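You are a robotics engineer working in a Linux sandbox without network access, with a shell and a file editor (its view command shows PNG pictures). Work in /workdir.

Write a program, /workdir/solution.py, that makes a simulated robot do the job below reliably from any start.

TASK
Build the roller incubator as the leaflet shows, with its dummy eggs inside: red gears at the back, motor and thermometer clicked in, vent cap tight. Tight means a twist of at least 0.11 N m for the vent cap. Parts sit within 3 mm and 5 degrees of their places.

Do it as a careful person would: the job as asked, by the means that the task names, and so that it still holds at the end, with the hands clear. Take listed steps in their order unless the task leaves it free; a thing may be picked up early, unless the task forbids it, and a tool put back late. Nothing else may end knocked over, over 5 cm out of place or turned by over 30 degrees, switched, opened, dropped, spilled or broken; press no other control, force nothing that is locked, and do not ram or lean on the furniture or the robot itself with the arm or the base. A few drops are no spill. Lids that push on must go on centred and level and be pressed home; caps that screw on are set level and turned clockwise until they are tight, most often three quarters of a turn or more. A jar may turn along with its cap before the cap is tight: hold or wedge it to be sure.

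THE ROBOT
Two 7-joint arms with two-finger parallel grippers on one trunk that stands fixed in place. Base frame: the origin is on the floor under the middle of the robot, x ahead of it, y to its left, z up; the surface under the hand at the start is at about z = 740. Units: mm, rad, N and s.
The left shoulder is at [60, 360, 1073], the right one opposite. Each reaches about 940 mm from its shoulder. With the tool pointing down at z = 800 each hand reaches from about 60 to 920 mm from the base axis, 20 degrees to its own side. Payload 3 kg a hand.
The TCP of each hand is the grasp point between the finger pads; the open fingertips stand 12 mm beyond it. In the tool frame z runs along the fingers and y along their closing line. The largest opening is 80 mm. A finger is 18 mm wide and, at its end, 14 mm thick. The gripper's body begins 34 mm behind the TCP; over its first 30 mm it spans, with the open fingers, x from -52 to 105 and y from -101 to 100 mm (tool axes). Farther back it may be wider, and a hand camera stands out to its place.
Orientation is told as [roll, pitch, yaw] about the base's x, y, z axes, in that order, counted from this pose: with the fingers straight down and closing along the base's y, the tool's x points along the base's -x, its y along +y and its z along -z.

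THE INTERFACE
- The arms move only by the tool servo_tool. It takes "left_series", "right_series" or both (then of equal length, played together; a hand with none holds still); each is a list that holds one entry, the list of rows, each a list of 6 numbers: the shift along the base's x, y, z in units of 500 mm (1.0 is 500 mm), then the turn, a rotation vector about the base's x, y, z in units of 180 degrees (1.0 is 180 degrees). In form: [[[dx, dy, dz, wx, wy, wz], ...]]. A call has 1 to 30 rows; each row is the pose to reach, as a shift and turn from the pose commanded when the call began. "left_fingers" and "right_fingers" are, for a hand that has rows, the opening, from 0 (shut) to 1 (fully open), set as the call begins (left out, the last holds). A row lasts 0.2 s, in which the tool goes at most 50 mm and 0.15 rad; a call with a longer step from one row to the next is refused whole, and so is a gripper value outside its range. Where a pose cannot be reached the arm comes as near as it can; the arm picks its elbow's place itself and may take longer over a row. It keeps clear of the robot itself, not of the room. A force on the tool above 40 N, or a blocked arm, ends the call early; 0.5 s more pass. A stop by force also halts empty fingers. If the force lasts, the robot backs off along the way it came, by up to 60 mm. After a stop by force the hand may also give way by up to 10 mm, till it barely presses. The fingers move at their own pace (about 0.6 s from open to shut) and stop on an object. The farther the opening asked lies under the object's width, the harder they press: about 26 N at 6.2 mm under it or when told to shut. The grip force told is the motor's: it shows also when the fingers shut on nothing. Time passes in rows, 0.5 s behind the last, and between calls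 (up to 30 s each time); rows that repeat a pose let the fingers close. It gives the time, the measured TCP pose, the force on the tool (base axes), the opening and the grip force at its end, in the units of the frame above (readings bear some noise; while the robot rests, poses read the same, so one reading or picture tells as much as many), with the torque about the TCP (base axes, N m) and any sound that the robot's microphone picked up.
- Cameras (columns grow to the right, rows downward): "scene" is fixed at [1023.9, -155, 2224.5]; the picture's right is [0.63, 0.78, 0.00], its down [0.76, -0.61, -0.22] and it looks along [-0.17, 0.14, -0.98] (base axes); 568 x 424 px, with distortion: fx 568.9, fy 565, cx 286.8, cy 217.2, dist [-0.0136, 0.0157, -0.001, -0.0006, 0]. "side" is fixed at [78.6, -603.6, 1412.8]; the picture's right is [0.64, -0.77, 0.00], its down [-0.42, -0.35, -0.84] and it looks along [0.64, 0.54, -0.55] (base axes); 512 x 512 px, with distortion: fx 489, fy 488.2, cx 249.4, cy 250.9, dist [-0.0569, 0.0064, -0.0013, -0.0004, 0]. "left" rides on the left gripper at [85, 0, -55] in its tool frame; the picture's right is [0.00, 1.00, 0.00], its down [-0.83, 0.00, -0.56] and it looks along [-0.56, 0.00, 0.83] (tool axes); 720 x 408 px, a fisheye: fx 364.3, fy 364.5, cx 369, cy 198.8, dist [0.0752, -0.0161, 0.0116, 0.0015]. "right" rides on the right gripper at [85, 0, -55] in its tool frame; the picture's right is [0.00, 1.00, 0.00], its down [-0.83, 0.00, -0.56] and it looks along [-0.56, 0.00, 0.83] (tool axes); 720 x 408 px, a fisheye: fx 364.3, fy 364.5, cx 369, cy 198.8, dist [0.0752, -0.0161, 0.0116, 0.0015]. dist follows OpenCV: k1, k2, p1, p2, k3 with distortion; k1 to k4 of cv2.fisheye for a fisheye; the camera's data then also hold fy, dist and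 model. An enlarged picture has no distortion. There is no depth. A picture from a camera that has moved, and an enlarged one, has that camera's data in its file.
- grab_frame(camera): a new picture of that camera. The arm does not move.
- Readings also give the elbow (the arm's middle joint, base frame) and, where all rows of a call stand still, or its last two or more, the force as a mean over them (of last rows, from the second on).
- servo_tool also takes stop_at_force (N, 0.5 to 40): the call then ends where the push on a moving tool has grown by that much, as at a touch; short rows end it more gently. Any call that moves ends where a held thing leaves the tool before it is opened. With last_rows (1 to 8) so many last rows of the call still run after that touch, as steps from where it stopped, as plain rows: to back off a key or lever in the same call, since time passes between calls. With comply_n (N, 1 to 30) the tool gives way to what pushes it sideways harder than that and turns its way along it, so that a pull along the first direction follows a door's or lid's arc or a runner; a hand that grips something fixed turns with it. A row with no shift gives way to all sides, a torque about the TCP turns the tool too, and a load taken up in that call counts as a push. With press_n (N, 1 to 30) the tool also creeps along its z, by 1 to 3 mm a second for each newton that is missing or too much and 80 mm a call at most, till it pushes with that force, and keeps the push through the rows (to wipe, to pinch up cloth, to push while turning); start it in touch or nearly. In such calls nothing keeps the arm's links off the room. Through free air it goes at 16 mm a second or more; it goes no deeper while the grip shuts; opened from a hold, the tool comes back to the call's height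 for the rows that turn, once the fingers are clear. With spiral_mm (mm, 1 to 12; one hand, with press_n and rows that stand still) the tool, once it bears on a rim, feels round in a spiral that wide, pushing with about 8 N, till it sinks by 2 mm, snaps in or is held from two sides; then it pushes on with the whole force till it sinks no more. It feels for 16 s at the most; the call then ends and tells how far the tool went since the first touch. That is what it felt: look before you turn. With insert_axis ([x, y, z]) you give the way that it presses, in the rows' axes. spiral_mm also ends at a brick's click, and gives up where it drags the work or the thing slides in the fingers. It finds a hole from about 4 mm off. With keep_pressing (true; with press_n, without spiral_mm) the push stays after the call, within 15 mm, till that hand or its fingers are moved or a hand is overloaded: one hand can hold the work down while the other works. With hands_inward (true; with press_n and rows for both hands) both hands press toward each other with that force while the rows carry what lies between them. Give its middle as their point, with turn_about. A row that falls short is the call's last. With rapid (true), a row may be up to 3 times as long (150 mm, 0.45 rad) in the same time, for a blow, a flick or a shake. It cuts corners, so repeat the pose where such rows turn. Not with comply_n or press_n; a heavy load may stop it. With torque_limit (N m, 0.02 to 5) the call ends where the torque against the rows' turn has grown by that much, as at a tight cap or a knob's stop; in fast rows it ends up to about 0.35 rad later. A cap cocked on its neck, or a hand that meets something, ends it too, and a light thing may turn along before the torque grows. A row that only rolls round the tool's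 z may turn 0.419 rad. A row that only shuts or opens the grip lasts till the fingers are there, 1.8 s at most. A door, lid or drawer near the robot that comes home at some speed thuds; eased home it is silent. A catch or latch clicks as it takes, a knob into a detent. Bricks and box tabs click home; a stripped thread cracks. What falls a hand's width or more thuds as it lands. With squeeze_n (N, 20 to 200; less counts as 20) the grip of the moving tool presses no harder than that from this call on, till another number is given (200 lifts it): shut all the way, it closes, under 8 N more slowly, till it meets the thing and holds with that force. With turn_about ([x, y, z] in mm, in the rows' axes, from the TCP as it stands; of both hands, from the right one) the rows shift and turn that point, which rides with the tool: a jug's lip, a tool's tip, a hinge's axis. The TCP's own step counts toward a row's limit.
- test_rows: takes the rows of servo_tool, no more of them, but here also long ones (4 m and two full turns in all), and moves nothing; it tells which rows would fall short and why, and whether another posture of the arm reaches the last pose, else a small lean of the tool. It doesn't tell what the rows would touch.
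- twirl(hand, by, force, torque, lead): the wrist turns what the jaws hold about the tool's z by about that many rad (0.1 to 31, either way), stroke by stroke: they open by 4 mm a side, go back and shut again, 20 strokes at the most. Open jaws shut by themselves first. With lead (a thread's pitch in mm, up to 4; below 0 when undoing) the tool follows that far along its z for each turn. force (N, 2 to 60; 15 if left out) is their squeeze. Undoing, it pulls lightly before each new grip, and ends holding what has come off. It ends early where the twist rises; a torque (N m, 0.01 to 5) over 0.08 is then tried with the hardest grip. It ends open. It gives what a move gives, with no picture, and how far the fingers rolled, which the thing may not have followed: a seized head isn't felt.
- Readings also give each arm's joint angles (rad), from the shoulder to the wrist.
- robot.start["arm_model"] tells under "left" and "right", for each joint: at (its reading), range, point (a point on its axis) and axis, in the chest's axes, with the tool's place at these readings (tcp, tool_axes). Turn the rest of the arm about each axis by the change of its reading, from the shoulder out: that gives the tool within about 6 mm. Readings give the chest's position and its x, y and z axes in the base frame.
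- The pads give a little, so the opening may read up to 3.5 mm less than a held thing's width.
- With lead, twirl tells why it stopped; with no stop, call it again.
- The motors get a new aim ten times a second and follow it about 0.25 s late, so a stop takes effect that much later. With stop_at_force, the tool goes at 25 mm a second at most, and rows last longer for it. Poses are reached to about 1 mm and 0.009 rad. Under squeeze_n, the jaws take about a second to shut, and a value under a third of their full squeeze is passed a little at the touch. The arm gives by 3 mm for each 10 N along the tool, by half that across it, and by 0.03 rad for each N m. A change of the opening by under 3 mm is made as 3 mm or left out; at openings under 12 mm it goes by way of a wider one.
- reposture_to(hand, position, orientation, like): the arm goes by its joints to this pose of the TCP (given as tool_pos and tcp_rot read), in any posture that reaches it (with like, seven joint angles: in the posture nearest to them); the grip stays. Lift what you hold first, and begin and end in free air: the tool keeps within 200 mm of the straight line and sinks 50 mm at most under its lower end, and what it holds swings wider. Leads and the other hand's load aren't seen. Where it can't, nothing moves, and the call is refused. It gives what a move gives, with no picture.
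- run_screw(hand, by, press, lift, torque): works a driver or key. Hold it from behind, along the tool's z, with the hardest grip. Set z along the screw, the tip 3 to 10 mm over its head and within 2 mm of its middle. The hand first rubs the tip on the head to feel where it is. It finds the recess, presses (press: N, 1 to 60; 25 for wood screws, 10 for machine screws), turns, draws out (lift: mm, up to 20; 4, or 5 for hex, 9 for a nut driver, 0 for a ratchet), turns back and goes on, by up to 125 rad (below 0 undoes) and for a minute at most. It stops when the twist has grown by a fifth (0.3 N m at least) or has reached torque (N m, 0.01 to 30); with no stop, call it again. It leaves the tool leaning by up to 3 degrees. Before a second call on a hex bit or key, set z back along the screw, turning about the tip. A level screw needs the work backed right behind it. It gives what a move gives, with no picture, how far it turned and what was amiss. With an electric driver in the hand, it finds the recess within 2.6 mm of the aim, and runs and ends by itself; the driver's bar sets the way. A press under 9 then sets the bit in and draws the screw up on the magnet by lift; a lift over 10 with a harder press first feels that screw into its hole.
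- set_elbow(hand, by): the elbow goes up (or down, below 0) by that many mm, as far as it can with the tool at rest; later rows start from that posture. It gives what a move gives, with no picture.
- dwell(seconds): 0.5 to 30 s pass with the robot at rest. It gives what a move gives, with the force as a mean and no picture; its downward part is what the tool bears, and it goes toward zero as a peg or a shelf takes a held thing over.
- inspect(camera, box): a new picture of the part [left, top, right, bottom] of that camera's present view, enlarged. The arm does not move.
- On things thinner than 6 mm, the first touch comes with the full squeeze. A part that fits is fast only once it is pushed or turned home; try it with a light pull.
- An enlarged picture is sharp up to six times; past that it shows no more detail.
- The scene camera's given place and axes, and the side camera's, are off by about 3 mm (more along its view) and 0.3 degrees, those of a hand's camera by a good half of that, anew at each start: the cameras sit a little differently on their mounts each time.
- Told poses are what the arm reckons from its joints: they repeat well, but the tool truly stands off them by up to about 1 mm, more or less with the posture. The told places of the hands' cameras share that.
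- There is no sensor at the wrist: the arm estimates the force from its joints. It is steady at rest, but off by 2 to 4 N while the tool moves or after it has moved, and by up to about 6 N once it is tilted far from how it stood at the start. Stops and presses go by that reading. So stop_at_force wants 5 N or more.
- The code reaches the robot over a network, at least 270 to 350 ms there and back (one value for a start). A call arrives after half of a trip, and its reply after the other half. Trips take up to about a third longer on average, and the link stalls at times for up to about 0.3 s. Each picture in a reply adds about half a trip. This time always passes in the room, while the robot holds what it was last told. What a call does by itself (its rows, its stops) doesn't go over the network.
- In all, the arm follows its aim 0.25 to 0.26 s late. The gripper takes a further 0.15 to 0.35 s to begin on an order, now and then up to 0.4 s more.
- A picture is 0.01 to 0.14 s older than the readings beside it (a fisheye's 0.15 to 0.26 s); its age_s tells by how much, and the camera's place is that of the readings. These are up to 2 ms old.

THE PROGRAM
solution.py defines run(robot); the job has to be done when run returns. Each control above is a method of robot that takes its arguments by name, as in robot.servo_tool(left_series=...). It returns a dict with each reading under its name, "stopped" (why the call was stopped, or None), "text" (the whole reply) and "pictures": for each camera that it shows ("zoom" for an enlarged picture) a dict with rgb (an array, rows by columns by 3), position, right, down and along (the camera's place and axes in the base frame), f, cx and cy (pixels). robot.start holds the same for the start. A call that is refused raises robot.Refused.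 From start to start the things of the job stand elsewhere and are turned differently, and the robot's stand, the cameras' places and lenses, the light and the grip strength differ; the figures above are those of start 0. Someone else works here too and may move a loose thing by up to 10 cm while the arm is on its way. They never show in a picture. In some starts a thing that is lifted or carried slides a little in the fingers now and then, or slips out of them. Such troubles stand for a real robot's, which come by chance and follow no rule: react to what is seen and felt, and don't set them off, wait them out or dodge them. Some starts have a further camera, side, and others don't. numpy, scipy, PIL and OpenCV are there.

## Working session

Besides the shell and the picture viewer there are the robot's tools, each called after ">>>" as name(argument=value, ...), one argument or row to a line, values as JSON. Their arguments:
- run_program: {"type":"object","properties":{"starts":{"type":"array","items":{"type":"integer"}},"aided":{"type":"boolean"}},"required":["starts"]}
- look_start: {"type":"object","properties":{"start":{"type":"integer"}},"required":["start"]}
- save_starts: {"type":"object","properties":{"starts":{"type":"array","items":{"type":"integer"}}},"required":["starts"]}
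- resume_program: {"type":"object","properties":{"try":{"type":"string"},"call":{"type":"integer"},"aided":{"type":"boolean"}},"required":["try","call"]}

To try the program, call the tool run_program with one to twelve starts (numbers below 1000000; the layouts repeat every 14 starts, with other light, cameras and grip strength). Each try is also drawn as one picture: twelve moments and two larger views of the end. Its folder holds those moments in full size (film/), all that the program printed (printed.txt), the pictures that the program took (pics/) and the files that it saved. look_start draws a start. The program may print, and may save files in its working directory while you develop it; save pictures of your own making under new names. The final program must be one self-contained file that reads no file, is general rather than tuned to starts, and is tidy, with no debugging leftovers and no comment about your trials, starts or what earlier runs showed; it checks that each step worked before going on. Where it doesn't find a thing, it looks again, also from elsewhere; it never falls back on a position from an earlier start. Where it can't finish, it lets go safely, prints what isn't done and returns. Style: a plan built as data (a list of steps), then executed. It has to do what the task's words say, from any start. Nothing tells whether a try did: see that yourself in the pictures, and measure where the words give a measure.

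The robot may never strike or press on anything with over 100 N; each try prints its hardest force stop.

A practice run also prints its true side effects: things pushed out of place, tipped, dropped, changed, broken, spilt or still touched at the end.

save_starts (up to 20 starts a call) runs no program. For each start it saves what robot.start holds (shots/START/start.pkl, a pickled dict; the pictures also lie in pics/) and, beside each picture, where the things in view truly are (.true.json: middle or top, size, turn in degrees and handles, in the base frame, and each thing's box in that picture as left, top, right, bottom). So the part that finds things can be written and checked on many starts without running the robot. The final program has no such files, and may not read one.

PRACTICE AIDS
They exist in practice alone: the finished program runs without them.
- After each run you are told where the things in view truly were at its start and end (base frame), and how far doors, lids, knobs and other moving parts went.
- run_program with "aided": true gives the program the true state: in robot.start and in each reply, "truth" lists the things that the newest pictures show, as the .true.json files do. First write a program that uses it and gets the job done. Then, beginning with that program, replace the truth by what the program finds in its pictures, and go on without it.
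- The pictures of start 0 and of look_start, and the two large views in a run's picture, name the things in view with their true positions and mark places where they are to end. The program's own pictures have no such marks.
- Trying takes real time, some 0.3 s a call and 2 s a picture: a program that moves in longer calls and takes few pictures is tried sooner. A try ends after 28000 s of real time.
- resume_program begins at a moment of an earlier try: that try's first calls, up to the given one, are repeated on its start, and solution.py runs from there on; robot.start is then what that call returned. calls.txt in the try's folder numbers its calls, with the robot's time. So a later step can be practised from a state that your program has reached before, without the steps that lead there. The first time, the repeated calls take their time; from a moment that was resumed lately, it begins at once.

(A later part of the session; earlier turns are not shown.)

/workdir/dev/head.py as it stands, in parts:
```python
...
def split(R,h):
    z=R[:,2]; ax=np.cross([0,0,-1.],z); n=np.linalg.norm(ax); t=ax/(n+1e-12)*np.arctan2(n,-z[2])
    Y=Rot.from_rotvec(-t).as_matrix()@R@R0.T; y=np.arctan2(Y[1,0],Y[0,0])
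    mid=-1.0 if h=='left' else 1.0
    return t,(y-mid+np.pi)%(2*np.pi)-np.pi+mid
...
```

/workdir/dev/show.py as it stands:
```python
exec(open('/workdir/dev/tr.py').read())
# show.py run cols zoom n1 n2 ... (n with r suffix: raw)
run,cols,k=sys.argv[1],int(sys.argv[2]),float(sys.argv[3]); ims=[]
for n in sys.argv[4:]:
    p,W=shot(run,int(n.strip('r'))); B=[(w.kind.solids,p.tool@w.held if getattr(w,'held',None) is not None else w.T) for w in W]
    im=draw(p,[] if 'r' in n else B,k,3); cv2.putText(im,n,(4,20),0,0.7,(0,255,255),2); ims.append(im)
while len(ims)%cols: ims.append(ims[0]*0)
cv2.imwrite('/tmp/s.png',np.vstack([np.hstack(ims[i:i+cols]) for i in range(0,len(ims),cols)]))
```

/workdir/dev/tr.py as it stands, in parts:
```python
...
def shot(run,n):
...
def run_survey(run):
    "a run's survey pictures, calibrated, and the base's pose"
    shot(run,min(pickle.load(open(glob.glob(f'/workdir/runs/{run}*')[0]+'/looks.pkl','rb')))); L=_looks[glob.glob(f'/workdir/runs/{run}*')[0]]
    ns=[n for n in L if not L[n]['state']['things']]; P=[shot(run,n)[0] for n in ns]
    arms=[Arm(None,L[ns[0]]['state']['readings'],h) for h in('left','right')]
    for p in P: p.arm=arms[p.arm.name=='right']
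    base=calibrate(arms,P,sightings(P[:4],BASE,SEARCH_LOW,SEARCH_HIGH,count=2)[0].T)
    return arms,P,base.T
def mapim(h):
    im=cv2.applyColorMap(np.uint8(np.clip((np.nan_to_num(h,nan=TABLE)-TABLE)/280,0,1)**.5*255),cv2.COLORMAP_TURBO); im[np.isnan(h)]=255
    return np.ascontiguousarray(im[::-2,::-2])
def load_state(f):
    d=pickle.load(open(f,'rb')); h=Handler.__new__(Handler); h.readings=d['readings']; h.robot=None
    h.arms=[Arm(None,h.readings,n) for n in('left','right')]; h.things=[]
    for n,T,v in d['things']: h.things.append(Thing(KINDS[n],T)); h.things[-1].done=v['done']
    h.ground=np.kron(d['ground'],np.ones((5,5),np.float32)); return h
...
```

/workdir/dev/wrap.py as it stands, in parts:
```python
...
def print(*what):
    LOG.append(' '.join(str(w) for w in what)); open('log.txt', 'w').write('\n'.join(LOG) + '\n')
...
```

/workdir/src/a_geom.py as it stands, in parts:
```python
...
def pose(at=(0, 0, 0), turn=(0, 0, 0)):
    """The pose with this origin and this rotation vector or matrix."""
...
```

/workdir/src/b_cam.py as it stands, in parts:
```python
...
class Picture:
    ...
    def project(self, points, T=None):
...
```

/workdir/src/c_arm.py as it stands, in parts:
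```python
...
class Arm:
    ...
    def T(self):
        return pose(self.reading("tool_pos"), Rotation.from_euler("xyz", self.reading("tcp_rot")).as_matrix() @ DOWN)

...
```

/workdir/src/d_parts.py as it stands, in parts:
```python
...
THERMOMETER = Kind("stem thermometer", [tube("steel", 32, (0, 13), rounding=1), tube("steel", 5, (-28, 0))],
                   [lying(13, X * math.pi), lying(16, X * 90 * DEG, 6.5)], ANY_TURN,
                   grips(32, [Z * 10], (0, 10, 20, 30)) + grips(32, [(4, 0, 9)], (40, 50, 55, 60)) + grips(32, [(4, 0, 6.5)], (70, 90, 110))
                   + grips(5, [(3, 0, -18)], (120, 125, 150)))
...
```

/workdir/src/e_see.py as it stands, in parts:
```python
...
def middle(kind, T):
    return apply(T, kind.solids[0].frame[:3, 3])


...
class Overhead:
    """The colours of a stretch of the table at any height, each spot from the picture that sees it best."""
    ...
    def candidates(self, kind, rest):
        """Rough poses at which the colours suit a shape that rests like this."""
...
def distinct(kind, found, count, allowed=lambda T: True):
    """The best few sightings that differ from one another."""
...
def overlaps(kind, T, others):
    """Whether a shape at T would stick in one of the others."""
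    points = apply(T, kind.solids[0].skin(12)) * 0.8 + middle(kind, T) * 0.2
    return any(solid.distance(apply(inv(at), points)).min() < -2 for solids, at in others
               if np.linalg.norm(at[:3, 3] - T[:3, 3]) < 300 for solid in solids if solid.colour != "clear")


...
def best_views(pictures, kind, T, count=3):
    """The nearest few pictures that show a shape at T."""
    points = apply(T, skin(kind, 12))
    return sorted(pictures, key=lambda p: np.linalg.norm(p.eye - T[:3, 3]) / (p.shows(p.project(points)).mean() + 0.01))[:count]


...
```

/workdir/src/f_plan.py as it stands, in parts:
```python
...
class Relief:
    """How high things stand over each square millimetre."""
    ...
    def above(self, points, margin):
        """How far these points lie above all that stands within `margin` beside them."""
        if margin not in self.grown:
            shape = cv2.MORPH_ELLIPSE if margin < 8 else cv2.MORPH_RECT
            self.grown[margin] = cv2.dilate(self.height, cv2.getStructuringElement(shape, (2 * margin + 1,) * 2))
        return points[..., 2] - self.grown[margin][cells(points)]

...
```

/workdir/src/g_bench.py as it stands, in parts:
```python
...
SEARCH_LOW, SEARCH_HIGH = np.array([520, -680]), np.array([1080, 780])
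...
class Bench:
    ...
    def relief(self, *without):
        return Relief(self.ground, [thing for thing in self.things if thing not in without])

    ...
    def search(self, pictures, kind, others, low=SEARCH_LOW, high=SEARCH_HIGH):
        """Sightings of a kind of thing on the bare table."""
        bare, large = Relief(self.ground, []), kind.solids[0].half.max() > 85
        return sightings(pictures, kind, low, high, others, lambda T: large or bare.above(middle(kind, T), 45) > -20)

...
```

```bash
cd /workdir && cat > dev/hand.py <<'E'
import sys,re,glob,numpy as np
for run in sys.argv[1:]:
  for f in sorted(glob.glob(f'/workdir/runs/{run}*/log.txt')):
    L=open(f).read().split('\n'); mv=''
    for i,l in enumerate(L):
        if ' move ' in l or ' early ' in l: mv=' '.join(l.split()[2:6])
        m=re.match(r'\s*(\d+)\s+in hand (\d+) ([\d.]+) \[(.*)\] (\S+)',l)
        if m and 'TRUE' in L[i+1]:
            s=np.array(m[4].split(),float); t=float(m[5]); e=np.array(re.search(r'\[(.*)\]',L[i+1])[1].split(),float); tilt=L[i+1].split()[-1]
            if np.linalg.norm(s)>1.2 or abs(t)>1.5 or np.linalg.norm(e)>2.2 or 2<int(tilt)%90<88: print(f.split('/')[-2],m[1],mv,'| n',m[2],m[3],s,t,'| err',e,'tilt',tilt)
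E
python3 dev/hand.py 015; export OMP_NUM_THREADS=1; python3 dev/show.py 015_start13 2 1.2 68 73r
```

```text
015_start0 94 turning motor r35>-55 w44 | n 120 0.76 [-0.1  0.   0.3] 0.0 | err [-0.2  0.9  2.2] tilt 0
015_start0 248 dummy egg r-30>-30 w38 | n 43 0.58 [-1.8  0.   3.2] 0.0 | err [ 1.5 -0.5  3.6] tilt 90
015_start10 373 stem thermometer l-50>40 w32 | n 86 0.71 [-0.3  0.   0.2] 0.0 | err [0.6 0.2 0.5] tilt 3
015_start12 255 keeper bar r20>20 w13 | n 109 0.62 [0.6 0.  1.6] 0.0 | err [-0.6  0.6 -0. ] tilt 0
015_start12 376 stem thermometer l-50>40 w32 | n 77 0.64 [0.2 0.  0.3] 0.0 | err [0.2 1.1 0.7] tilt 3
015_start13 73 turning motor r-30>60 w44 | n 81 0.64 [-0.5  0.  -1.9] -14.4 | err [ 1.2  2.1 -2.4] tilt 0
015_start13 135 egg roller r10>10 w24 | n 85 0.37 [0. 0. 0.] 2.0 | err [ 0.1  1.1 -0.9] tilt 93
015_start13 398 stem thermometer l-50>40 w32 | n 93 0.67 [-0.2  0.  -0.3] 0.0 | err [-0.9  0.2  0.2] tilt 3
015_start19 137 egg roller r14>10 w24 | n 103 0.46 [0. 0. 0.] -3.3 | err [ 1.  -0.5 -0.6] tilt 87
015_start19 369 stem thermometer l-50>40 w32 | n 99 0.75 [0. 0. 0.] 0.0 | err [ 0.7 -0.6 -0.3] tilt 4
015_start2 53 water pan l0>0 w6 | n 343 0.63 [ 0.   0.  -1.3] 0.0 | err [ 0.   0.5 -0.9] tilt 0
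015_start2 93 turning motor r-55>35 w44 | n 104 0.64 [-0.2  0.   1.3] 0.0 | err [-0.3 -0.7  0.4] tilt 1
015_start2 130 egg roller r10>10 w24 | n 86 0.34 [0. 0. 0.] -0.8 | err [ 0.8  0.9 -2.8] tilt 91
015_start2 356 stem thermometer l-50>40 w32 | n 92 0.65 [-0.3  0.   0.2] 0.0 | err [-0.3  0.6 -0.6] tilt 3
015_start2 376 vent cap l0>0 w32.5 | n 77 0.56 [0. 0. 0.] 4.0 | err [-0.2  0.6  0.1] tilt 0
015_start3 378 stem thermometer l-50>40 w32 | n 86 0.67 [0. 0. 0.] 0.0 | err [0.2 0.4 0.5] tilt 4
015_start4 140 egg roller r10>10 w24 | n 74 0.3 [0. 0. 0.] 3.1 | err [ 0.  -0.3 -1.5] tilt 94
015_start4 251 keeper bar l-20>-20 w13 | n 110 0.61 [-0.7  0.   1.9] 0.0 | err [ 0.4 -0.8 -0.7] tilt 2
015_start4 291 dummy egg r-30>-30 w38 | n 41 0.65 [-1.3  0.   2.3] 0.0 | err [0.9 0.7 1.7] tilt 90
015_start4 387 stem thermometer l-50>40 w32 | n 91 0.51 [0. 0. 0.] 0.0 | err [-0.8  0.6 -0.7] tilt 3
015_start7 330 stem thermometer l-50>40 w32 | n 90 0.76 [0. 0. 0.] 0.0 | err [0.5 0.4 1. ] tilt 3
015_start7 364 stem thermometer l10>10 w32 | n 63 0.5 [0. 0. 0.] -8.0 | err [-0.7  0.5 -0.7] tilt 7
015_start8 309 keeper bar l20>20 w13 | n 101 0.52 [0.7 0.  1.9] 0.0 | err [-0.4 -0.9  0.3] tilt 0
015_start8 426 stem thermometer l-50>40 w32 | n 86 0.66 [-0.2  0.  -0.3] 0.0 | err [-0.9 -0.2 -0.3] tilt 3
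015_start8 447 vent cap l0>0 w32.5 | n 76 0.54 [-0.   0.   3.3] 3.0 | err [ 0.8  0.5 -0.2] tilt 1
015_start9 215 keeper bar r10>10 w13 | n 141 0.47 [0. 0. 0.] 3.6 | err [ 0.6 -0.  -0.2] tilt 1
015_start9 326 stem thermometer l-50>40 w32 | n 93 0.66 [-0.2  0.  -0.3] 0.0 | err [-0.4  0.7  0.6] tilt 3
```

View /tmp/s.png

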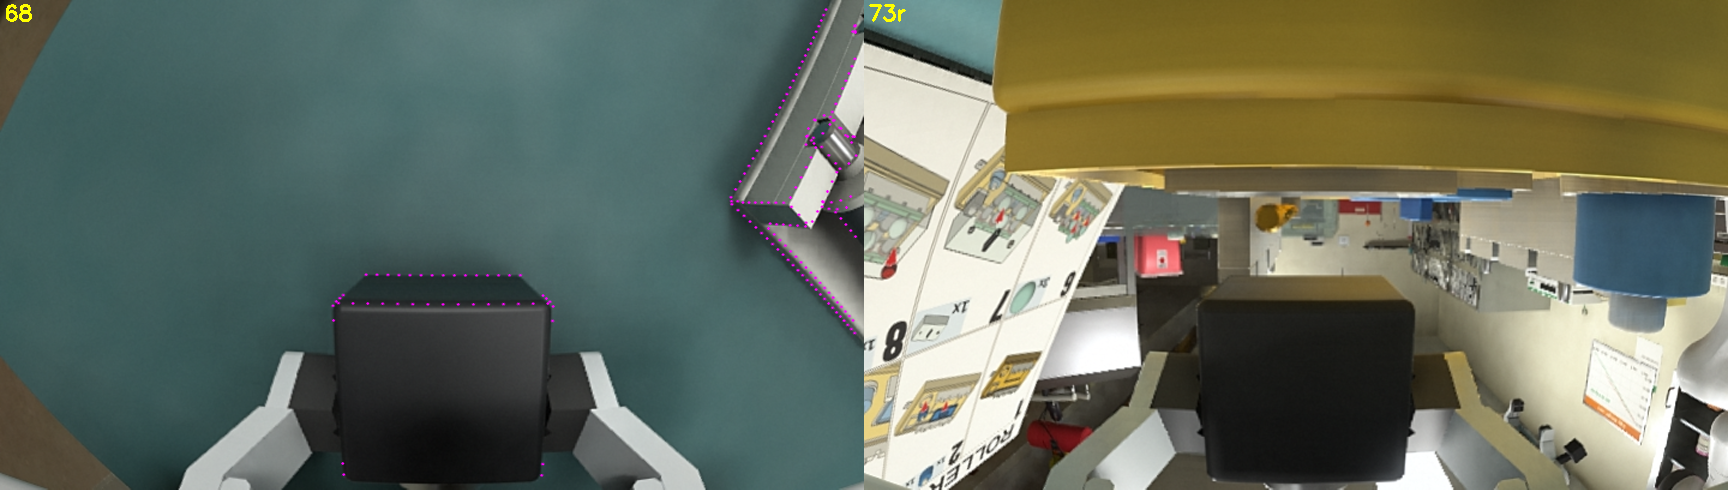

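```bash
cd /workdir && export OMP_NUM_THREADS=1 OPENBLAS_NUM_THREADS=1 && cat > /tmp/t13.py <<'E'
exec(open('/workdir/dev/tr.py').read())
arms,P,B=run_survey('015_start0'); h=load_state('runs/015_start0/state-1.pkl')
O=[t.body for t in h.things if t.kind is not THERMOMETER]
print([o for o in shot('015_start0',3)[0].truth if 'therm' in o['name']])
v=Overhead(P,SEARCH_LOW,SEARCH_HIGH,O); bare=Relief(h.ground,[])
R=[s for rest in THERMOMETER.rests for s in v.candidates(THERMOMETER,rest)]
for s in distinct(THERMOMETER,R,25): print(round(s.score,2),s.T[:3,3],s.T[:3,2],overlaps(THERMOMETER,s.T,O),bare.above(middle(THERMOMETER,s.T),45))
ims=[]
for p in best_views(P,THERMOMETER,pose((711,378,750)),2):
    u,w=p.project(np.array([700,370,760.])).astype(int); ims.append(cv2.resize(np.pad(p.rgb,((60,60),(60,60),(0,0)))[w:w+120,u:u+120,::-1],None,fx=4,fy=4,interpolation=cv2.INTER_CUBIC))
m=cv2.resize(mapim(h.relief().height),(int(480*1600/850),480))
cv2.imwrite('/tmp/s.png',np.hstack(ims+[m]))
E
python3 /tmp/t13.py
```

```text
[{'name': 'stem thermometer', 'centre': [711.0, 378.0, 762.0], 'size': [32.0, 32.0, 41.0], 'yaw': 144.0, 'tilt': 93, 'foot_top_z': [743.0, 781.0]}, {'name': 'thermometer stand', 'centre': [685.0, 358.0, 756.0], 'size': [48.0, 48.0, 32.0], 'yaw': -99.0, 'tilt': 0, 'foot_top_z': [740.0, 772.0]}]
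0.92 [990.38 176.75 756.  ] [-0.98  0.19  0.  ] False -94.0
0.91 [983.51  34.42 756.  ] [ 1.   -0.06  0.  ] False -114.0
0.91 [987.62 -92.77 756.  ] [ 0.98 -0.19  0.  ] False -114.0
0.91 [985.51 -39.58 756.  ] [ 1.   -0.06  0.  ] False -114.0
0.9 [985.51 -15.58 756.  ] [ 1.   -0.06  0.  ] False -114.0
0.9 [981.51 130.42 756.  ] [ 1.   -0.06  0.  ] False -114.0
0.9 [981.82  54.02 756.  ] [ 0.95 -0.31  0.  ] False -94.0
0.9 [994.48  93.55 756.  ] [-1.    0.07  0.  ] False -94.0
0.89 [981.82  96.02 756.  ] [ 0.95 -0.31  0.  ] False -94.0
0.89 [998.17 -98.04 756.  ] [-0.95  0.31  0.  ] False -114.0
0.89 [983.62 113.23 756.  ] [ 0.98 -0.19  0.  ] False -134.0
0.89 [979.51 216.42 756.  ] [ 1.   -0.06  0.  ] False -114.0
0.89 [979.82 194.02 756.  ] [ 0.95 -0.31  0.  ] False -114.0
0.89 [981.62 181.23 756.  ] [ 0.98 -0.19  0.  ] False -114.0
0.89 [980.12 158.78 756.  ] [ 0.9  -0.43  0.  ] False -114.0
0.88 [981.61  14.8  756.  ] [0.98 0.19 0.  ] False -94.0
0.88 [986.52  17.49 756.  ] [ 0.84 -0.54  0.  ] False -114.0
0.88 [991.   -51.85 756.  ] [ 0.77 -0.64  0.  ] False -134.0
0.88 [992.38  30.75 756.  ] [-0.98  0.19  0.  ] False -94.0
0.88 [989.    -9.85 756.  ] [ 0.77 -0.64  0.  ] False -114.0
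0.87 [987.    68.15 756.  ] [ 0.77 -0.64  0.  ] False -114.0
0.87 [993.55 -89.26 756.  ] [ 0.68 -0.73  0.  ] False -134.0
0.87 [994.38 -21.25 756.  ] [-0.98  0.19  0.  ] False -94.0
0.87 [994.38 -47.25 756.  ] [-0.98  0.19  0.  ] False -94.0
0.87 [992.  162.5 756. ] [ 0. -1.  0.] False -134.0
```

View /tmp/s.png

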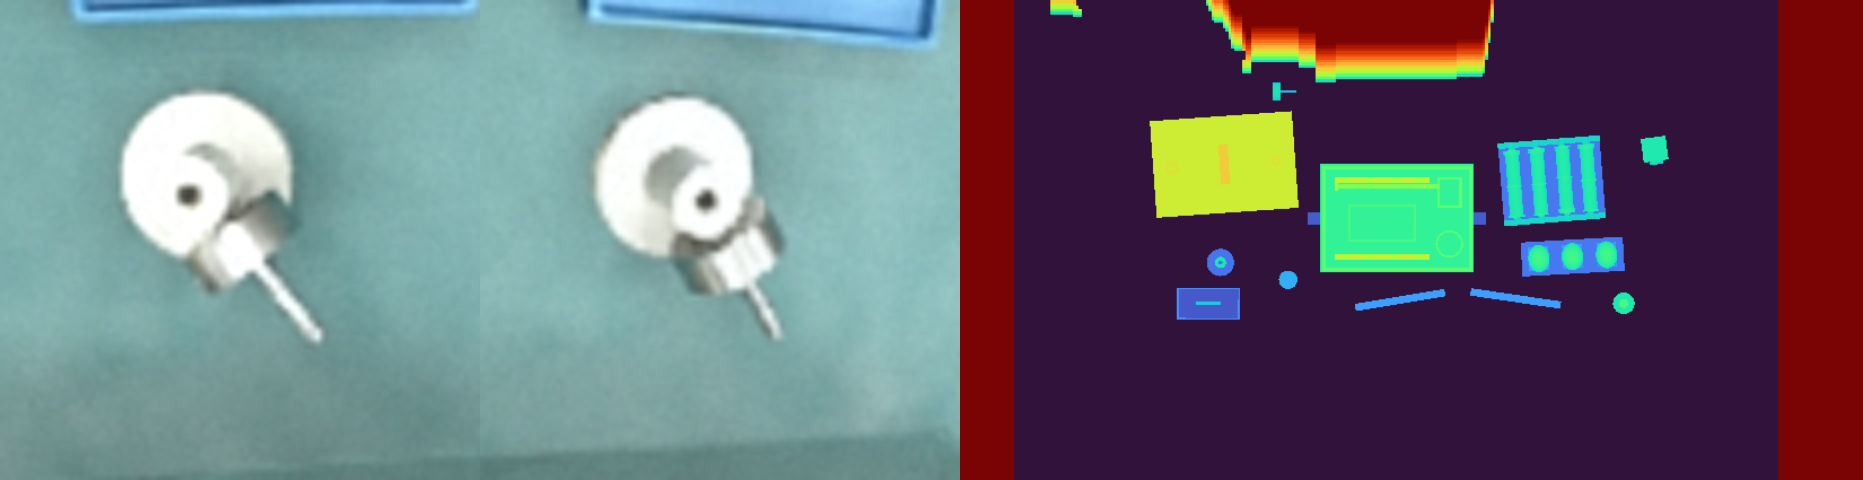

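```bash
cd /workdir; wc -l src/*.py dev/*.py; cat src/a_geom.py src/b_cam.py src/c_arm.py
```

```text
   202 src/a_geom.py
   157 src/b_cam.py
   163 src/c_arm.py
   121 src/d_parts.py
   285 src/e_see.py
   205 src/f_plan.py
   191 src/g_bench.py
   299 src/h_job.py
    34 dev/camlib.py
    19 dev/dry.py
    10 dev/hand.py
    47 dev/head.py
    39 dev/kin.py
    66 dev/measure.py
    10 dev/sheet.py
     8 dev/show.py
     5 dev/sub.py
    30 dev/t_drag.py
    26 dev/t_survey.py
   111 dev/tr.py
    67 dev/wrap.py
  2095 total
import itertools
import math
from collections import namedtuple

import cv2
import numpy as np
from scipy.spatial.transform import Rotation

X, Y, Z = np.eye(3)
DEG = math.pi / 180


# ---------------------------------------------------------------- poses (4 x 4 matrices, mm)

def unit(v):
    return v / (np.linalg.norm(v, axis=-1, keepdims=True) + 1e-12)


def dot(a, b):
    return (a * b).sum(-1)


def pose(at=(0, 0, 0), turn=(0, 0, 0)):
    """The pose with this origin and this rotation vector or matrix."""
    T = np.eye(4)
    turn = np.asarray(turn, float)
    T[:3, :3] = turn if turn.ndim == 2 else cv2.Rodrigues(turn)[0]
    T[:3, 3] = at
    return T


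def inv(T):
    return np.linalg.inv(T)


def apply(T, points):
    return np.asarray(points, float) @ T[:3, :3].T + T[:3, 3]


def shifted(T, by):
    return pose(by) @ T


def rotvec(R):
    return Rotation.from_matrix(R[:3, :3]).as_rotvec()


def turned(T, turn, about=None):
    """T turned about a point (its own origin by default) in the base's axes."""
    about = T[:3, 3] if about is None else np.asarray(about, float)
    return pose(about, turn) @ pose(-about) @ T


def gap(A, B):
    """Distance (mm) and angle (rad) between two poses."""
    return np.linalg.norm(A[:3, 3] - B[:3, 3]), np.linalg.norm(rotvec(A @ inv(B)))


def swing(a, b):
    """The shortest rotation vector that takes direction a to direction b."""
    n = np.cross(a, b)
    return unit(n) * math.atan2(np.linalg.norm(n), a @ b)


# ---------------------------------------------------------------- solids and shapes

class Solid:
    """A box, a tube along its own z, or an ellipsoid; its creases may be rounded."""

    def __init__(self, kind, colour, frame, half, bore=0.0, rounding=0.0):
        self.kind, self.colour, self.bore, self.rounding = kind, colour, bore, rounding
        self.frame, self.back = frame, inv(frame)
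        self.half = np.array(half, float)

    def distance(self, points):
        p, h = apply(self.back, points), self.half
        if self.kind == "ball":
            return (np.linalg.norm(p / h, axis=-1) - 1) * h.min()
        if self.kind == "box":
            q = np.abs(p) - h
        else:
            r = np.hypot(p[..., 0], p[..., 1])
            side = np.maximum(r - h[0], self.bore - r) if self.bore else r - h[0]
            q = np.stack([side, np.abs(p[..., 2]) - h[2]], -1)
        return np.linalg.norm(np.maximum(q, 0), axis=-1) + np.minimum(q.max(-1), 0)

    def cast(self, eye, rays):
        """Depth (inf for a miss) and surface normal for each ray."""
        o, d, h = apply(self.back, eye), rays @ self.frame[:3, :3] + 1e-12, self.half
        lo, hi = (-np.sign(d) * h - o) / d, (np.sign(d) * h - o) / d

        def quadric(scale):
            a, b = dot(d * scale, d * scale), dot(o * scale, d * scale)
            disc = b * b - a * (dot(o * scale, o * scale) - 1)
            root = np.sqrt(np.maximum(disc, 0))
            return np.where(disc > 0, (-b - root) / a, np.inf), np.where(disc > 0, (root - b) / a, -np.inf)

        if self.kind == "box":
            near, far, normal = lo.max(1), hi.min(1), np.eye(3)[lo.argmax(1)]
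        else:
            scale = 1 / h if self.kind == "ball" else np.array([1, 1, 0]) / h[0]
            near, far = quadric(scale)
            cap = (lo[:, 2] > near) & (self.kind == "tube")
            near, far = np.maximum(near, lo[:, 2]), np.minimum(far, hi[:, 2])
            if self.bore:
                a, b = quadric(np.array([1, 1, 0]) / self.bore)
                hollow = (a < near) & (near < b)
                near, cap = np.where(hollow, b, near), cap & ~hollow
            normal = np.where(cap[:, None], Z, unit((o + d * np.minimum(near, 1e4)[:, None]) * scale ** 2))
        return np.where((near < far) & (near > 0), near, np.inf), normal @ self.frame[:3, :3].T

    def edges(self, eye, step):
        """Points and tangents along the creases and the outline as seen from the eye, and how the rounding shifts them."""
        o, h, out = apply(self.back, eye), self.half, []

        def line(mid, axis, half, faces=(0, 0)):
            n = max(1, round(2 * half / step))
            out.append(np.broadcast_arrays(mid + np.outer((np.arange(n) + 0.5) / n * 2 - 1, axis * half), axis, *faces))

        def ring(mid, u, v, faces=(0, 0)):
            n = max(8, round(2 * math.pi * np.linalg.norm(u) / step))
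            t = np.arange(n)[:, None] * 2 * math.pi / n
            spokes = u * np.cos(t) + v * np.sin(t)
            out.append(np.broadcast_arrays(mid + spokes, unit(v * np.cos(t) - u * np.sin(t)), faces[0], unit(spokes) * faces[1]))

        if self.kind == "box":
            for axis, a, b in ((X, Y, Z), (Y, Z, X), (Z, X, Y)):
                for faces in ((a, b), (a, -b), (-a, b), (-a, -b)):
                    line(sum(faces) * h, axis, axis @ h, faces)
        elif self.kind == "tube":
            for r, outward in ((h[0], 1), (self.bore, -1))[:1 + (self.bore > 0)]:
                for end in (-Z, Z):
                    ring(end * h, X * r, Y * r, (end, outward))
            spread = math.acos(min(1, h[0] / (math.hypot(*o[:2]) + 1e-9)))
            for a in math.atan2(o[1], o[0]) + np.array([-spread, spread]):
                line(np.array([math.cos(a), math.sin(a), 0]) * (h[0] + 0.01), Z, h[2])
        else:
            e = o / h
            u = unit(np.cross(e, [0.3, 0.5, 0.8])) * math.sqrt(max(1.002 - 1 / (e @ e), 0))
            ring(e / (e @ e) * h, u * h, np.cross(unit(e), u) * h)
        points, tangents, a, b = [np.vstack(column) for column in zip(*out)]
        view = np.stack([dot(o - points, b), dot(o - points, a)], 1)
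        inward = self.rounding * (unit(np.where(view[:, :1] * view[:, 1:] > 0, 1, np.abs(view))) - 1)
        turn = self.frame[:3, :3].T
        return apply(self.frame, points), tangents @ turn, (a * inward[:, :1] + b * inward[:, 1:]) @ turn

    def skin(self, step):
        """Points spread over the outer surface."""
        h = self.half
        axes = [np.linspace(-1, 1, int(2 * v / step) + 2) for v in h]
        p = np.stack(np.meshgrid(*axes), -1).reshape(-1, 3)
        p = p[np.abs(p).max(1) > 0.999]
        if self.kind == "ball":
            p = unit(p)
        elif self.kind == "tube":
            p[:, :2] = unit(p[:, :2]) * np.abs(p[:, :2]).max(1, keepdims=True)
        return apply(self.frame, p * h)


def span(value):
    """Middle and half length of (low, high), or of a length centred on zero."""
    return (0.0, value / 2) if np.isscalar(value) else ((value[0] + value[1]) / 2, abs(value[1] - value[0]) / 2)


def box(colour, x, y, z, rounding=0.0):
    mid, half = zip(span(x), span(y), span(z))
    return Solid("box", colour, pose(mid), half, 0.0, rounding)


def tube(colour, across, along, at=(0, 0, 0), bore=0.0, axis=Z, rounding=0.0):
    mid, half = span(along)
    frame = pose(at + axis * mid, swing(Z, axis))
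    return Solid("tube", colour, frame, (across / 2, across / 2, half), bore / 2, rounding)


def fence(colour, x, y, z, wall):
    """Four walls round the inner rectangle x by y."""
    (mx, hx), (my, hy) = span(x), span(y)
    walls = []
    for s in (-1, 1):
        walls.append(box(colour, (mx + s * hx, mx + s * (hx + wall)), (my - hy - wall, my + hy + wall), z))
        walls.append(box(colour, (mx - hx, mx + hx), (my + s * hy, my + s * (hy + wall)), z))
    return walls


def cast(bodies, eye, rays):
    """Depth, normal and colour name of what each ray meets first; bodies are (solids, pose)."""
    depth, normal = np.full(len(rays), np.inf), np.zeros((len(rays), 3))
    colour = np.full(len(rays), "", dtype="U8")
    for solids, T in bodies:
        o, d = apply(inv(T), eye), rays @ T[:3, :3]
        for solid in solids:
            to = solid.frame[:3, 3] - o
            near = np.flatnonzero(to @ to - (d @ to) ** 2 < solid.half @ solid.half)
            if len(near):
                t, n = solid.cast(o, d[near])
                first = t < depth[near]
                hit = near[first]
                depth[hit], normal[hit], colour[hit] = t[first], n[first] @ T[:3, :3].T, solid.colour
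    mirrors_table = rays[:, 2] - 2 * dot(rays, normal) * normal[:, 2] < 0.3
    colour[mirrors_table & (colour == "steel")] = "mirror"
    return depth, normal, colour


# ---------------------------------------------------------------- pictures

# Colours against the table top: log(red / green) and log(blue / green) with their spreads, and the
# range of log(brightness).
COLOURS = {
    "table": (0.0, 0.15, 0.0, 0.11, -1.4, 0.3), "clear": (0.17, 0.1, 0.0, 0.08, -0.4, 0.45),
    "white": (0.3, 0.11, -0.05, 0.18, 0.1, 9), "grey": (0.26, 0.1, 0.035, 0.07, -0.9, 0.1),
    "black": (0.26, 0.13, 0.0, 0.14, -9, -0.15), "steel": (0.3, 0.13, 0.0, 0.1, -0.3, 9),
    "egg": (0.18, 0.14, -0.03, 0.07, 0.15, 9), "blue": (-0.15, 0.22, 0.28, 0.13, -9, 9),
    "green": (-0.25, 0.25, -0.34, 0.15, -9, 9), "red": (1.0, 0.35, -0.08, 0.2, -9, 9),
    "yellow": (0.45, 0.25, -0.8, 0.4, -9, 9), "brass": (0.6, 0.35, -0.9, 0.6, -9, 9)}


def likeness(colour, tint, shade=0.0):
    """How much these tints look like the colour, from 0 to 1; it may be darker by `shade`."""
    red, red_spread, blue, blue_spread, dark, bright = COLOURS[colour]
    off = ((tint[..., 0] - red) / red_spread) ** 2 + ((tint[..., 1] - blue) / blue_spread) ** 2
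    off += (np.maximum(np.maximum(dark - shade - tint[..., 2], tint[..., 2] - bright), 0) / 0.12) ** 2
    return 1 / (1 + (off / 2) ** 2)


class Picture:
    """One picture with its camera's model; T is the camera's pose (x right, y down, z along)."""

    def __init__(self, data, hides=()):
        self.rgb = np.ascontiguousarray(data["rgb"])
        u, _, v = np.linalg.svd(np.array([data["right"], data["down"], data["along"]], float).T)
        self.T = self.told = pose(data["position"], u @ v)
        self.focal = np.array([data["f"], data.get("fy", data["f"])], float)
        self.centre = np.array([data["cx"], data["cy"]], float)
        self.model, self.dist = data.get("model"), np.array(data.get("dist", [0.0] * 5), float)
        self.smooth = cv2.GaussianBlur(self.rgb.astype(np.float32), (0, 0), 1.0)
        self.hides, self.clear = list(hides), 1 - self.covered(hides)
        log = np.log(cv2.GaussianBlur(self.rgb.astype(np.float32), (0, 0), 0.6) + 8)
        tint = np.stack([log[..., 0] - log[..., 1], log[..., 2] - log[..., 1], log[..., 1]], -1)
        teal = (tint[..., 0] < -0.17) & (np.abs(tint[..., 1]) < 0.14) & (tint[..., 2] > 4.1)
        self.tint = tint - (np.median(tint[teal], 0) if teal.mean() > 0.04 else np.float32([-0.31, 0.0, 4.9]))

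    @property
    def eye(self):
        return self.T[:3, 3]

    def project(self, points, T=None):
        q = apply(inv(self.T if T is None else T), points)
        p, k = q[..., :2] / np.maximum(q[..., 2:], 1e-3), self.dist
        r2 = dot(p, p)[..., None]
        if self.model == "fisheye":
            t = np.arctan(np.sqrt(r2) + 1e-9)
            p = p / (np.sqrt(r2) + 1e-9) * t * np.polyval([*k[3::-1], 1], t * t)
        elif self.model:
            r2 = np.minimum(r2, 1.5)
            p = p * (np.polyval([k[4], k[1], k[0], 1], r2) + 2 * (p @ k[[3, 2]])[..., None]) + r2 * k[[3, 2]]
        return p * self.focal + self.centre

    def covered(self, bodies):
        """A mask of the pixels in which these bodies lie."""
        mask = np.zeros(self.rgb.shape[:2], np.uint8)
        for solids, T in bodies:
            for solid in solids:
                points = apply(T, solid.skin(6 + solid.half.max() / 6))
                ahead = points[unit(points - self.eye) @ self.T[:3, 2] > 0.2]
                if len(ahead) and solid.colour != "clear":
                    cv2.fillConvexPoly(mask, cv2.convexHull(np.clip(self.project(ahead), -2000, 2000).astype(np.int32)), 1)
        return mask

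    def inside(self, uv, margin=2):
        return ((uv > margin) & (uv < np.array(self.rgb.shape[1::-1]) - 1 - margin)).all(-1)

    def sample(self, uv, image=None):
        flat = uv.reshape(-1, uv.shape[-2], 2).astype(np.float32)
        got = cv2.remap(self.smooth if image is None else image, flat, None, cv2.INTER_LINEAR,
                        borderMode=cv2.BORDER_REPLICATE)
        return got.reshape(*uv.shape[:-1], -1)

    def shows(self, uv):
        """Which of these pixels lie in the picture and clear of the fingers."""
        return self.inside(uv) & (self.sample(uv, self.clear)[..., 0] > 0)


Outline = namedtuple("Outline", "points tangents sides")


def outline(picture, solids, T, step, others=()):
    """The edges of a shape that this picture should show, in the shape's own frame."""
    eye, bodies = picture.eye, [(solids, T), *others, *picture.hides]
    found = [s.edges(apply(inv(T), eye), step) for s in solids if s.colour not in ("clear", "hidden")]
    points, tangents, shifts = [np.vstack(column) for column in zip(*found)]
    world = apply(T, points)
    keep = picture.inside(picture.project(world), 6)
    keep[keep] = cast(bodies, eye, unit(world[keep] - eye))[0] > np.linalg.norm(world[keep] - eye, axis=1) - 0.3
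    points, tangents, world = (points + shifts)[keep], tangents[keep], world[keep]
    across = np.cross(unit(world - eye), tangents @ T[:3, :3].T)
    (d1, n1, c1), (d2, n2, c2) = [cast(bodies, eye, unit(world + unit(across) * s - eye)) for s in (-0.4, 0.4)]
    step_in_depth = np.abs(np.minimum(d1, 1e5) - np.minimum(d2, 1e5)) > 4
    real = ((c1 != c2) | (np.abs(dot(n1, n2)) < 0.8) | step_in_depth) & (np.linalg.norm(across, axis=1) > 0.3)
    real &= (c1 != "hidden") & (c2 != "hidden")
    return Outline(points[real], tangents[real], np.stack([c1, c2], 1)[real])


def edge_normals(picture, edges, T, camera=None):
    """Pixels of the edge points, and image normals that point from their first side to their second."""
    uv = picture.project(apply(T, edges.points), camera)
    along = unit(picture.project(apply(T, edges.points + edges.tangents * 0.1), camera) - uv)
    return uv, np.stack([-along[:, 1], along[:, 0]], 1)


def edge_response(picture, uv, normal, reach):
    """Offsets along the normals, and how strong an edge peaks at each of them."""
    offsets = np.arange(-reach - 2, reach + 3, dtype=float)
    line = uv[:, None] + normal[:, None] * offsets[:, None]
    side = normal[:, None, ::-1] * [1, -1]
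    profile = sum(picture.sample(line + side * k) for k in (-3, -1.5, 0, 1.5, 3)) / 5
    g = np.linalg.norm(profile[:, 2:] - profile[:, :-2], axis=-1) / (profile[:, 1:-1].mean(-1) + 50)
    a, b, c = g[:, :-2], g[:, 1:-1], g[:, 2:]
    peak = (b > a) & (b >= c)
    fine = np.where(peak, 0.5 * (a - c) / np.minimum(a - 2 * b + c, -1e-9), 0)
    return offsets[2:-2] + fine, peak * b ** 2 / (b ** 2 + 0.12 ** 2)


def fit_edges(pictures, solids, model, sigma, widths, step=3.0, others=()):
    """Fit parameters x, so that the shape's edges fall on the pictures' edges.

    model(x, picture) gives the poses of the shape and of the camera; sigma is the prior spread of x,
    widths the search widths (mm), from coarse to fine. Returns x and the share of edges that match.
    """
    x, sigma, share = np.zeros(len(sigma)), np.array(sigma, float), 0.0
    for width in widths:
        rows = []
        for picture in pictures:
            T, picture.T = model(x, picture)
            edges = outline(picture, solids, T, step, others)
            if len(edges.points) < 5:
                continue
            uv, normal = edge_normals(picture, edges, T)
            scale = picture.focal[0] / np.linalg.norm(apply(T, edges.points) - picture.eye, axis=1)
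            spread = np.maximum(width * scale, 0.8)[:, None]
            offsets, strength = edge_response(picture, uv, normal, int(min(3 * spread.max(), 70)) + 1)
            slopes = []
            for nudge in np.diag(sigma) * 0.01:
                moved, camera = model(x + nudge, picture)
                slopes.append(dot(picture.project(apply(moved, edges.points), camera) - uv, normal) * 100)
            rows.append((np.array(slopes).T, offsets, strength, spread))
        move = np.zeros(len(x))
        for _ in range(8):
            lhs, rhs, matched = np.eye(len(x)), -x / sigma, [[0.0]]
            for slopes, offsets, strength, spread in rows:
                w = strength * np.exp(-0.5 * ((offsets - (slopes @ move)[:, None]) / spread) ** 2)
                total = w.sum(1)
                weight = total / (total + 0.15) / spread[:, 0] ** 2
                lhs += slopes.T @ (slopes * weight[:, None])
                rhs += slopes.T @ (weight * dot(w, offsets) / (total + 1e-9))
                matched.append(total / (total + 0.15))
            move, share = np.linalg.solve(lhs, rhs), float(np.concatenate(matched).mean())
        x = x + move * sigma
    return x, share


# ---------------------------------------------------------------- the arms

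DOWN = np.diag([-1.0, 1.0, -1.0])
UPPER_ARM, FOREARM, CRANK, WRIST_OFFSET, HAND_LENGTH = 316.0, 384.0, 82.5, 88.0, 207.0
LONGEST_STRETCH = 712.0
CAMERA_AT, CAMERA_ALONG = np.array([85.0, 0.0, -55.0]), unit(np.array([-0.56, 0.0, 0.83]))
OPEN = 80.0
HAND = np.vstack([s.skin(12) for s in (
    box("white", 42, 202, (-50, -34)), box("white", 60, 202, (-100, -50)), box("black", (-52, -27), 34, (-84, -44)),
    box("white", (30, 87), 26, (-95, -70)), Solid("box", "black", pose((91.5, 0, -64.5), Y * -34 * DEG), (13, 13, 12)),
    tube("white", 88, (-140, -105)))])


class Trouble(Exception):
    """Something did not go as planned."""


def tool_pose(at, yaw=0.0, pitch=0.0):
    """The tool pointing down, pitched about its closing line (below 0: away from the camera), then yawed."""
    return pose(at, Z * yaw) @ pose(turn=Y * pitch) @ pose(turn=DOWN)


def angle(a, b, about):
    return np.arctan2(dot(np.cross(a, b), about), dot(a, b))


class Arm:
    def __init__(self, robot, readings, name):
        self.robot, self.readings, self.name = robot, readings, name
        model = readings["arm_model"][name]
        self.shoulder = np.add(model["point"][0], readings["chest position"])
        self.side, self.sense = np.sign(model["point"][0][1]), np.sign(model["axis"][0][2])
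        self.limits = np.array(model["range"], float)
        self.mount, self.clicks = np.zeros(6), 0

    def reading(self, what):
        return np.array(self.readings[f"{self.name}_{what}"], float)

    @property
    def T(self):
        return pose(self.reading("tool_pos"), Rotation.from_euler("xyz", self.reading("tcp_rot")).as_matrix() @ DOWN)

    @property
    def width(self):
        return float(self.reading("width"))

    def call(self, control, **arguments):
        reply = getattr(self.robot, control)(**arguments)
        self.readings.update(reply)
        self.clicks += any(sound in reply["text"] for sound in ("snap", "click"))
        return reply

    def postures(self, poses):
        """For each tool pose: a cost (inf if out of reach), the elbow-up joint angles, the elbow and the wrist."""
        x, y, z, at = [poses[:, None, :3, i] for i in range(4)]
        q7 = self.limits[6].mean() + np.linspace(-math.pi, math.pi, 30, endpoint=False)
        u = y * np.sin(self.sense * q7)[:, None] - x * np.cos(q7)[:, None]
        wrist = at - HAND_LENGTH * z - WRIST_OFFSET * u
        v, d = unit(wrist - self.shoulder), np.linalg.norm(wrist - self.shoulder, axis=-1)
        a, b = math.hypot(UPPER_ARM, CRANK), math.hypot(FOREARM, CRANK)
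        bend_a, bend_b = math.atan2(CRANK, UPPER_ARM), math.atan2(CRANK, FOREARM)
        q4 = np.arccos(np.clip((d * d - a * a - b * b) / (2 * a * b), -1, 1)) + bend_a + bend_b
        rise = np.arccos(np.clip((d * d + b * b - a * a) / (2 * d * b), -1, 1)) + bend_b
        cosine = np.cos(rise) / (np.hypot(dot(v, z), dot(v, u)) + 1e-9)
        q6 = np.arctan2(dot(v, u), dot(v, z)) - np.arccos(np.clip(cosine, -1, 1))
        fore = z * np.cos(q6)[..., None] + u * np.sin(q6)[..., None]
        hinge = unit(np.cross(v, fore))
        crank = np.cross(fore, hinge)
        elbow = wrist - FOREARM * fore - CRANK * crank
        upper = fore * np.cos(q4)[..., None] + crank * np.sin(q4)[..., None]
        ahead = np.where(upper[..., 0] < 0, -1, 1)
        q1 = np.arctan2(upper[..., 1] * ahead, upper[..., 0] * ahead)
        q2 = np.arccos(np.clip(upper[..., 2], -1, 1)) * ahead
        q3 = angle(np.stack([-np.sin(q1), np.cos(q1), 0 * q1], -1), hinge, upper)
        q5 = angle(hinge, np.cross(u, z), fore)
        q = np.stack([self.sense * q1, q2, self.sense * q3, q4, self.sense * q5, q6, q7 + 0 * q1], -1)
        swivel = np.abs(angle(unit(np.cross(Z, v)), hinge, v))
        awkward = swivel + 0.2 * np.abs(q5) + 100 * ((np.abs(cosine) > 1) | (d > LONGEST_STRETCH))
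        best = np.arange(len(poses)), awkward.argmin(1)
        room = np.minimum(q[best] - self.limits[:, 0], self.limits[:, 1] - q[best]).min(1)
        cost = np.maximum(d[best] - 680, 0) / 30 + 2 * np.maximum(0.7 - room, 0)
        return np.where((awkward[best] < 1.3) & (room > 0.2), cost, np.inf), q[best], elbow[best], wrist[best]

    def reaches(self, T):
        return bool(np.isfinite(self.postures(T[None])[0][0]))

    def lean_and_yaw(self, T):
        """The tool's lean as a rotation vector, and its yaw counted so as to stay within the last joint's range."""
        lean = swing(-Z, T[:3, 2])
        upright = pose(turn=-lean)[:3, :3] @ T[:3, :3] @ DOWN
        out = T[:3, 3] - HAND_LENGTH * T[:3, 2] - self.shoulder
        middle = math.atan2(out[1], out[0]) - self.sense * self.limits[6].mean()
        return lean, middle + math.remainder(math.atan2(upright[1, 0], upright[0, 0]) - middle, 2 * math.pi)

    def between(self, A, B, pace=45.0):
        """The poses of the rows that lead from A to B."""
        (lean_a, yaw_a), (lean_b, yaw_b) = self.lean_and_yaw(A), self.lean_and_yaw(B)
        if gap(A, B)[1] < 0.3:
            yaw_b = yaw_a + math.remainder(yaw_b - yaw_a, 2 * math.pi)
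        way, turn = B[:3, 3] - A[:3, 3], math.hypot(np.linalg.norm(lean_b - lean_a), 1.2 * (yaw_b - yaw_a))
        n = int(max(np.linalg.norm(way) / pace, turn / 0.12)) + 1
        return [pose(A[:3, 3] + way * f, lean_a + (lean_b - lean_a) * f) @ tool_pose((0, 0, 0), yaw_a + (yaw_b - yaw_a) * f)
                for f in np.arange(1, n + 1) / n]

    def series(self, poses):
        now = self.T
        rows = [[*(T[:3, 3] - now[:3, 3]) / 500, *rotvec(T @ inv(now)) / math.pi] for T in poses]
        return {f"{self.name}_series": [np.round(rows, 6).tolist()]}

    def play(self, poses, opening=None, **options):
        if opening is not None:
            options[f"{self.name}_fingers"] = float(np.clip(opening / OPEN, 0, 1))
        return self.call("servo_tool", **self.series(poses), **options)

    def move(self, *targets, pace=45.0, opening=None, **options):
        """Go in straight lines through the targets; returns the last reply."""
        corners = [self.T, *targets]
        poses = [T for A, B in zip(corners, targets) for T in [*self.between(A, B, pace), B, B]][:-2]
        while True:
            rows, poses = poses[:22], poses[22:]
            reply = self.play(rows + rows[-1:], opening, **options)
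            if not poses or reply["stopped"] or gap(self.T, rows[-1])[0] > 4 or gap(self.T, rows[-1])[1] > 0.025:
                return reply

    def go(self, *targets, **options):
        """Move through free air and make sure of arriving, by another posture if need be."""
        target = targets[-1]
        reply = self.move(*targets, **options)
        if reply["stopped"]:
            raise Trouble(f"the {self.name} arm was stopped: {reply['stopped']}")
        if not self.at(target):
            self.reposture(pose(np.maximum(target[:3, 3], [0, -1e3, self.T[2, 3]]), target[:3, :3]))
            self.move(target)
        if not self.at(target):
            raise Trouble(f"the {self.name} arm falls short")

    def at(self, T):
        far, turn = gap(self.T, T)
        return far < 4 and turn < 2 * DEG

    def reposture(self, T):
        try:
            self.call("reposture_to", hand=self.name, position=T[:3, 3].tolist(),
                      orientation=Rotation.from_matrix(T[:3, :3] @ DOWN).as_euler("xyz").tolist(),
                      like=self.postures(T[None])[1][0].tolist())
        except self.robot.Refused as refusal:
            raise Trouble(f"the {self.name} arm can't change its posture: {refusal}")

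    def feel(self, force):
        """Feel round for an opening below, and push down into it with this force."""
        self.play([self.T] * 3, press_n=force, spiral_mm=4, insert_axis=[0, 0, -1])

    def fingers(self, opening):
        """Set the opening; returns the width that the fingers come to."""
        self.play([self.T], opening)
        return self.width

    def camera(self, picture, mount):
        """Where the camera of a picture truly stands, given the error of its mount."""
        at = picture.tool @ pose(CAMERA_AT)
        return at @ pose(mount[:3], mount[3:]) @ inv(at) @ picture.told
```

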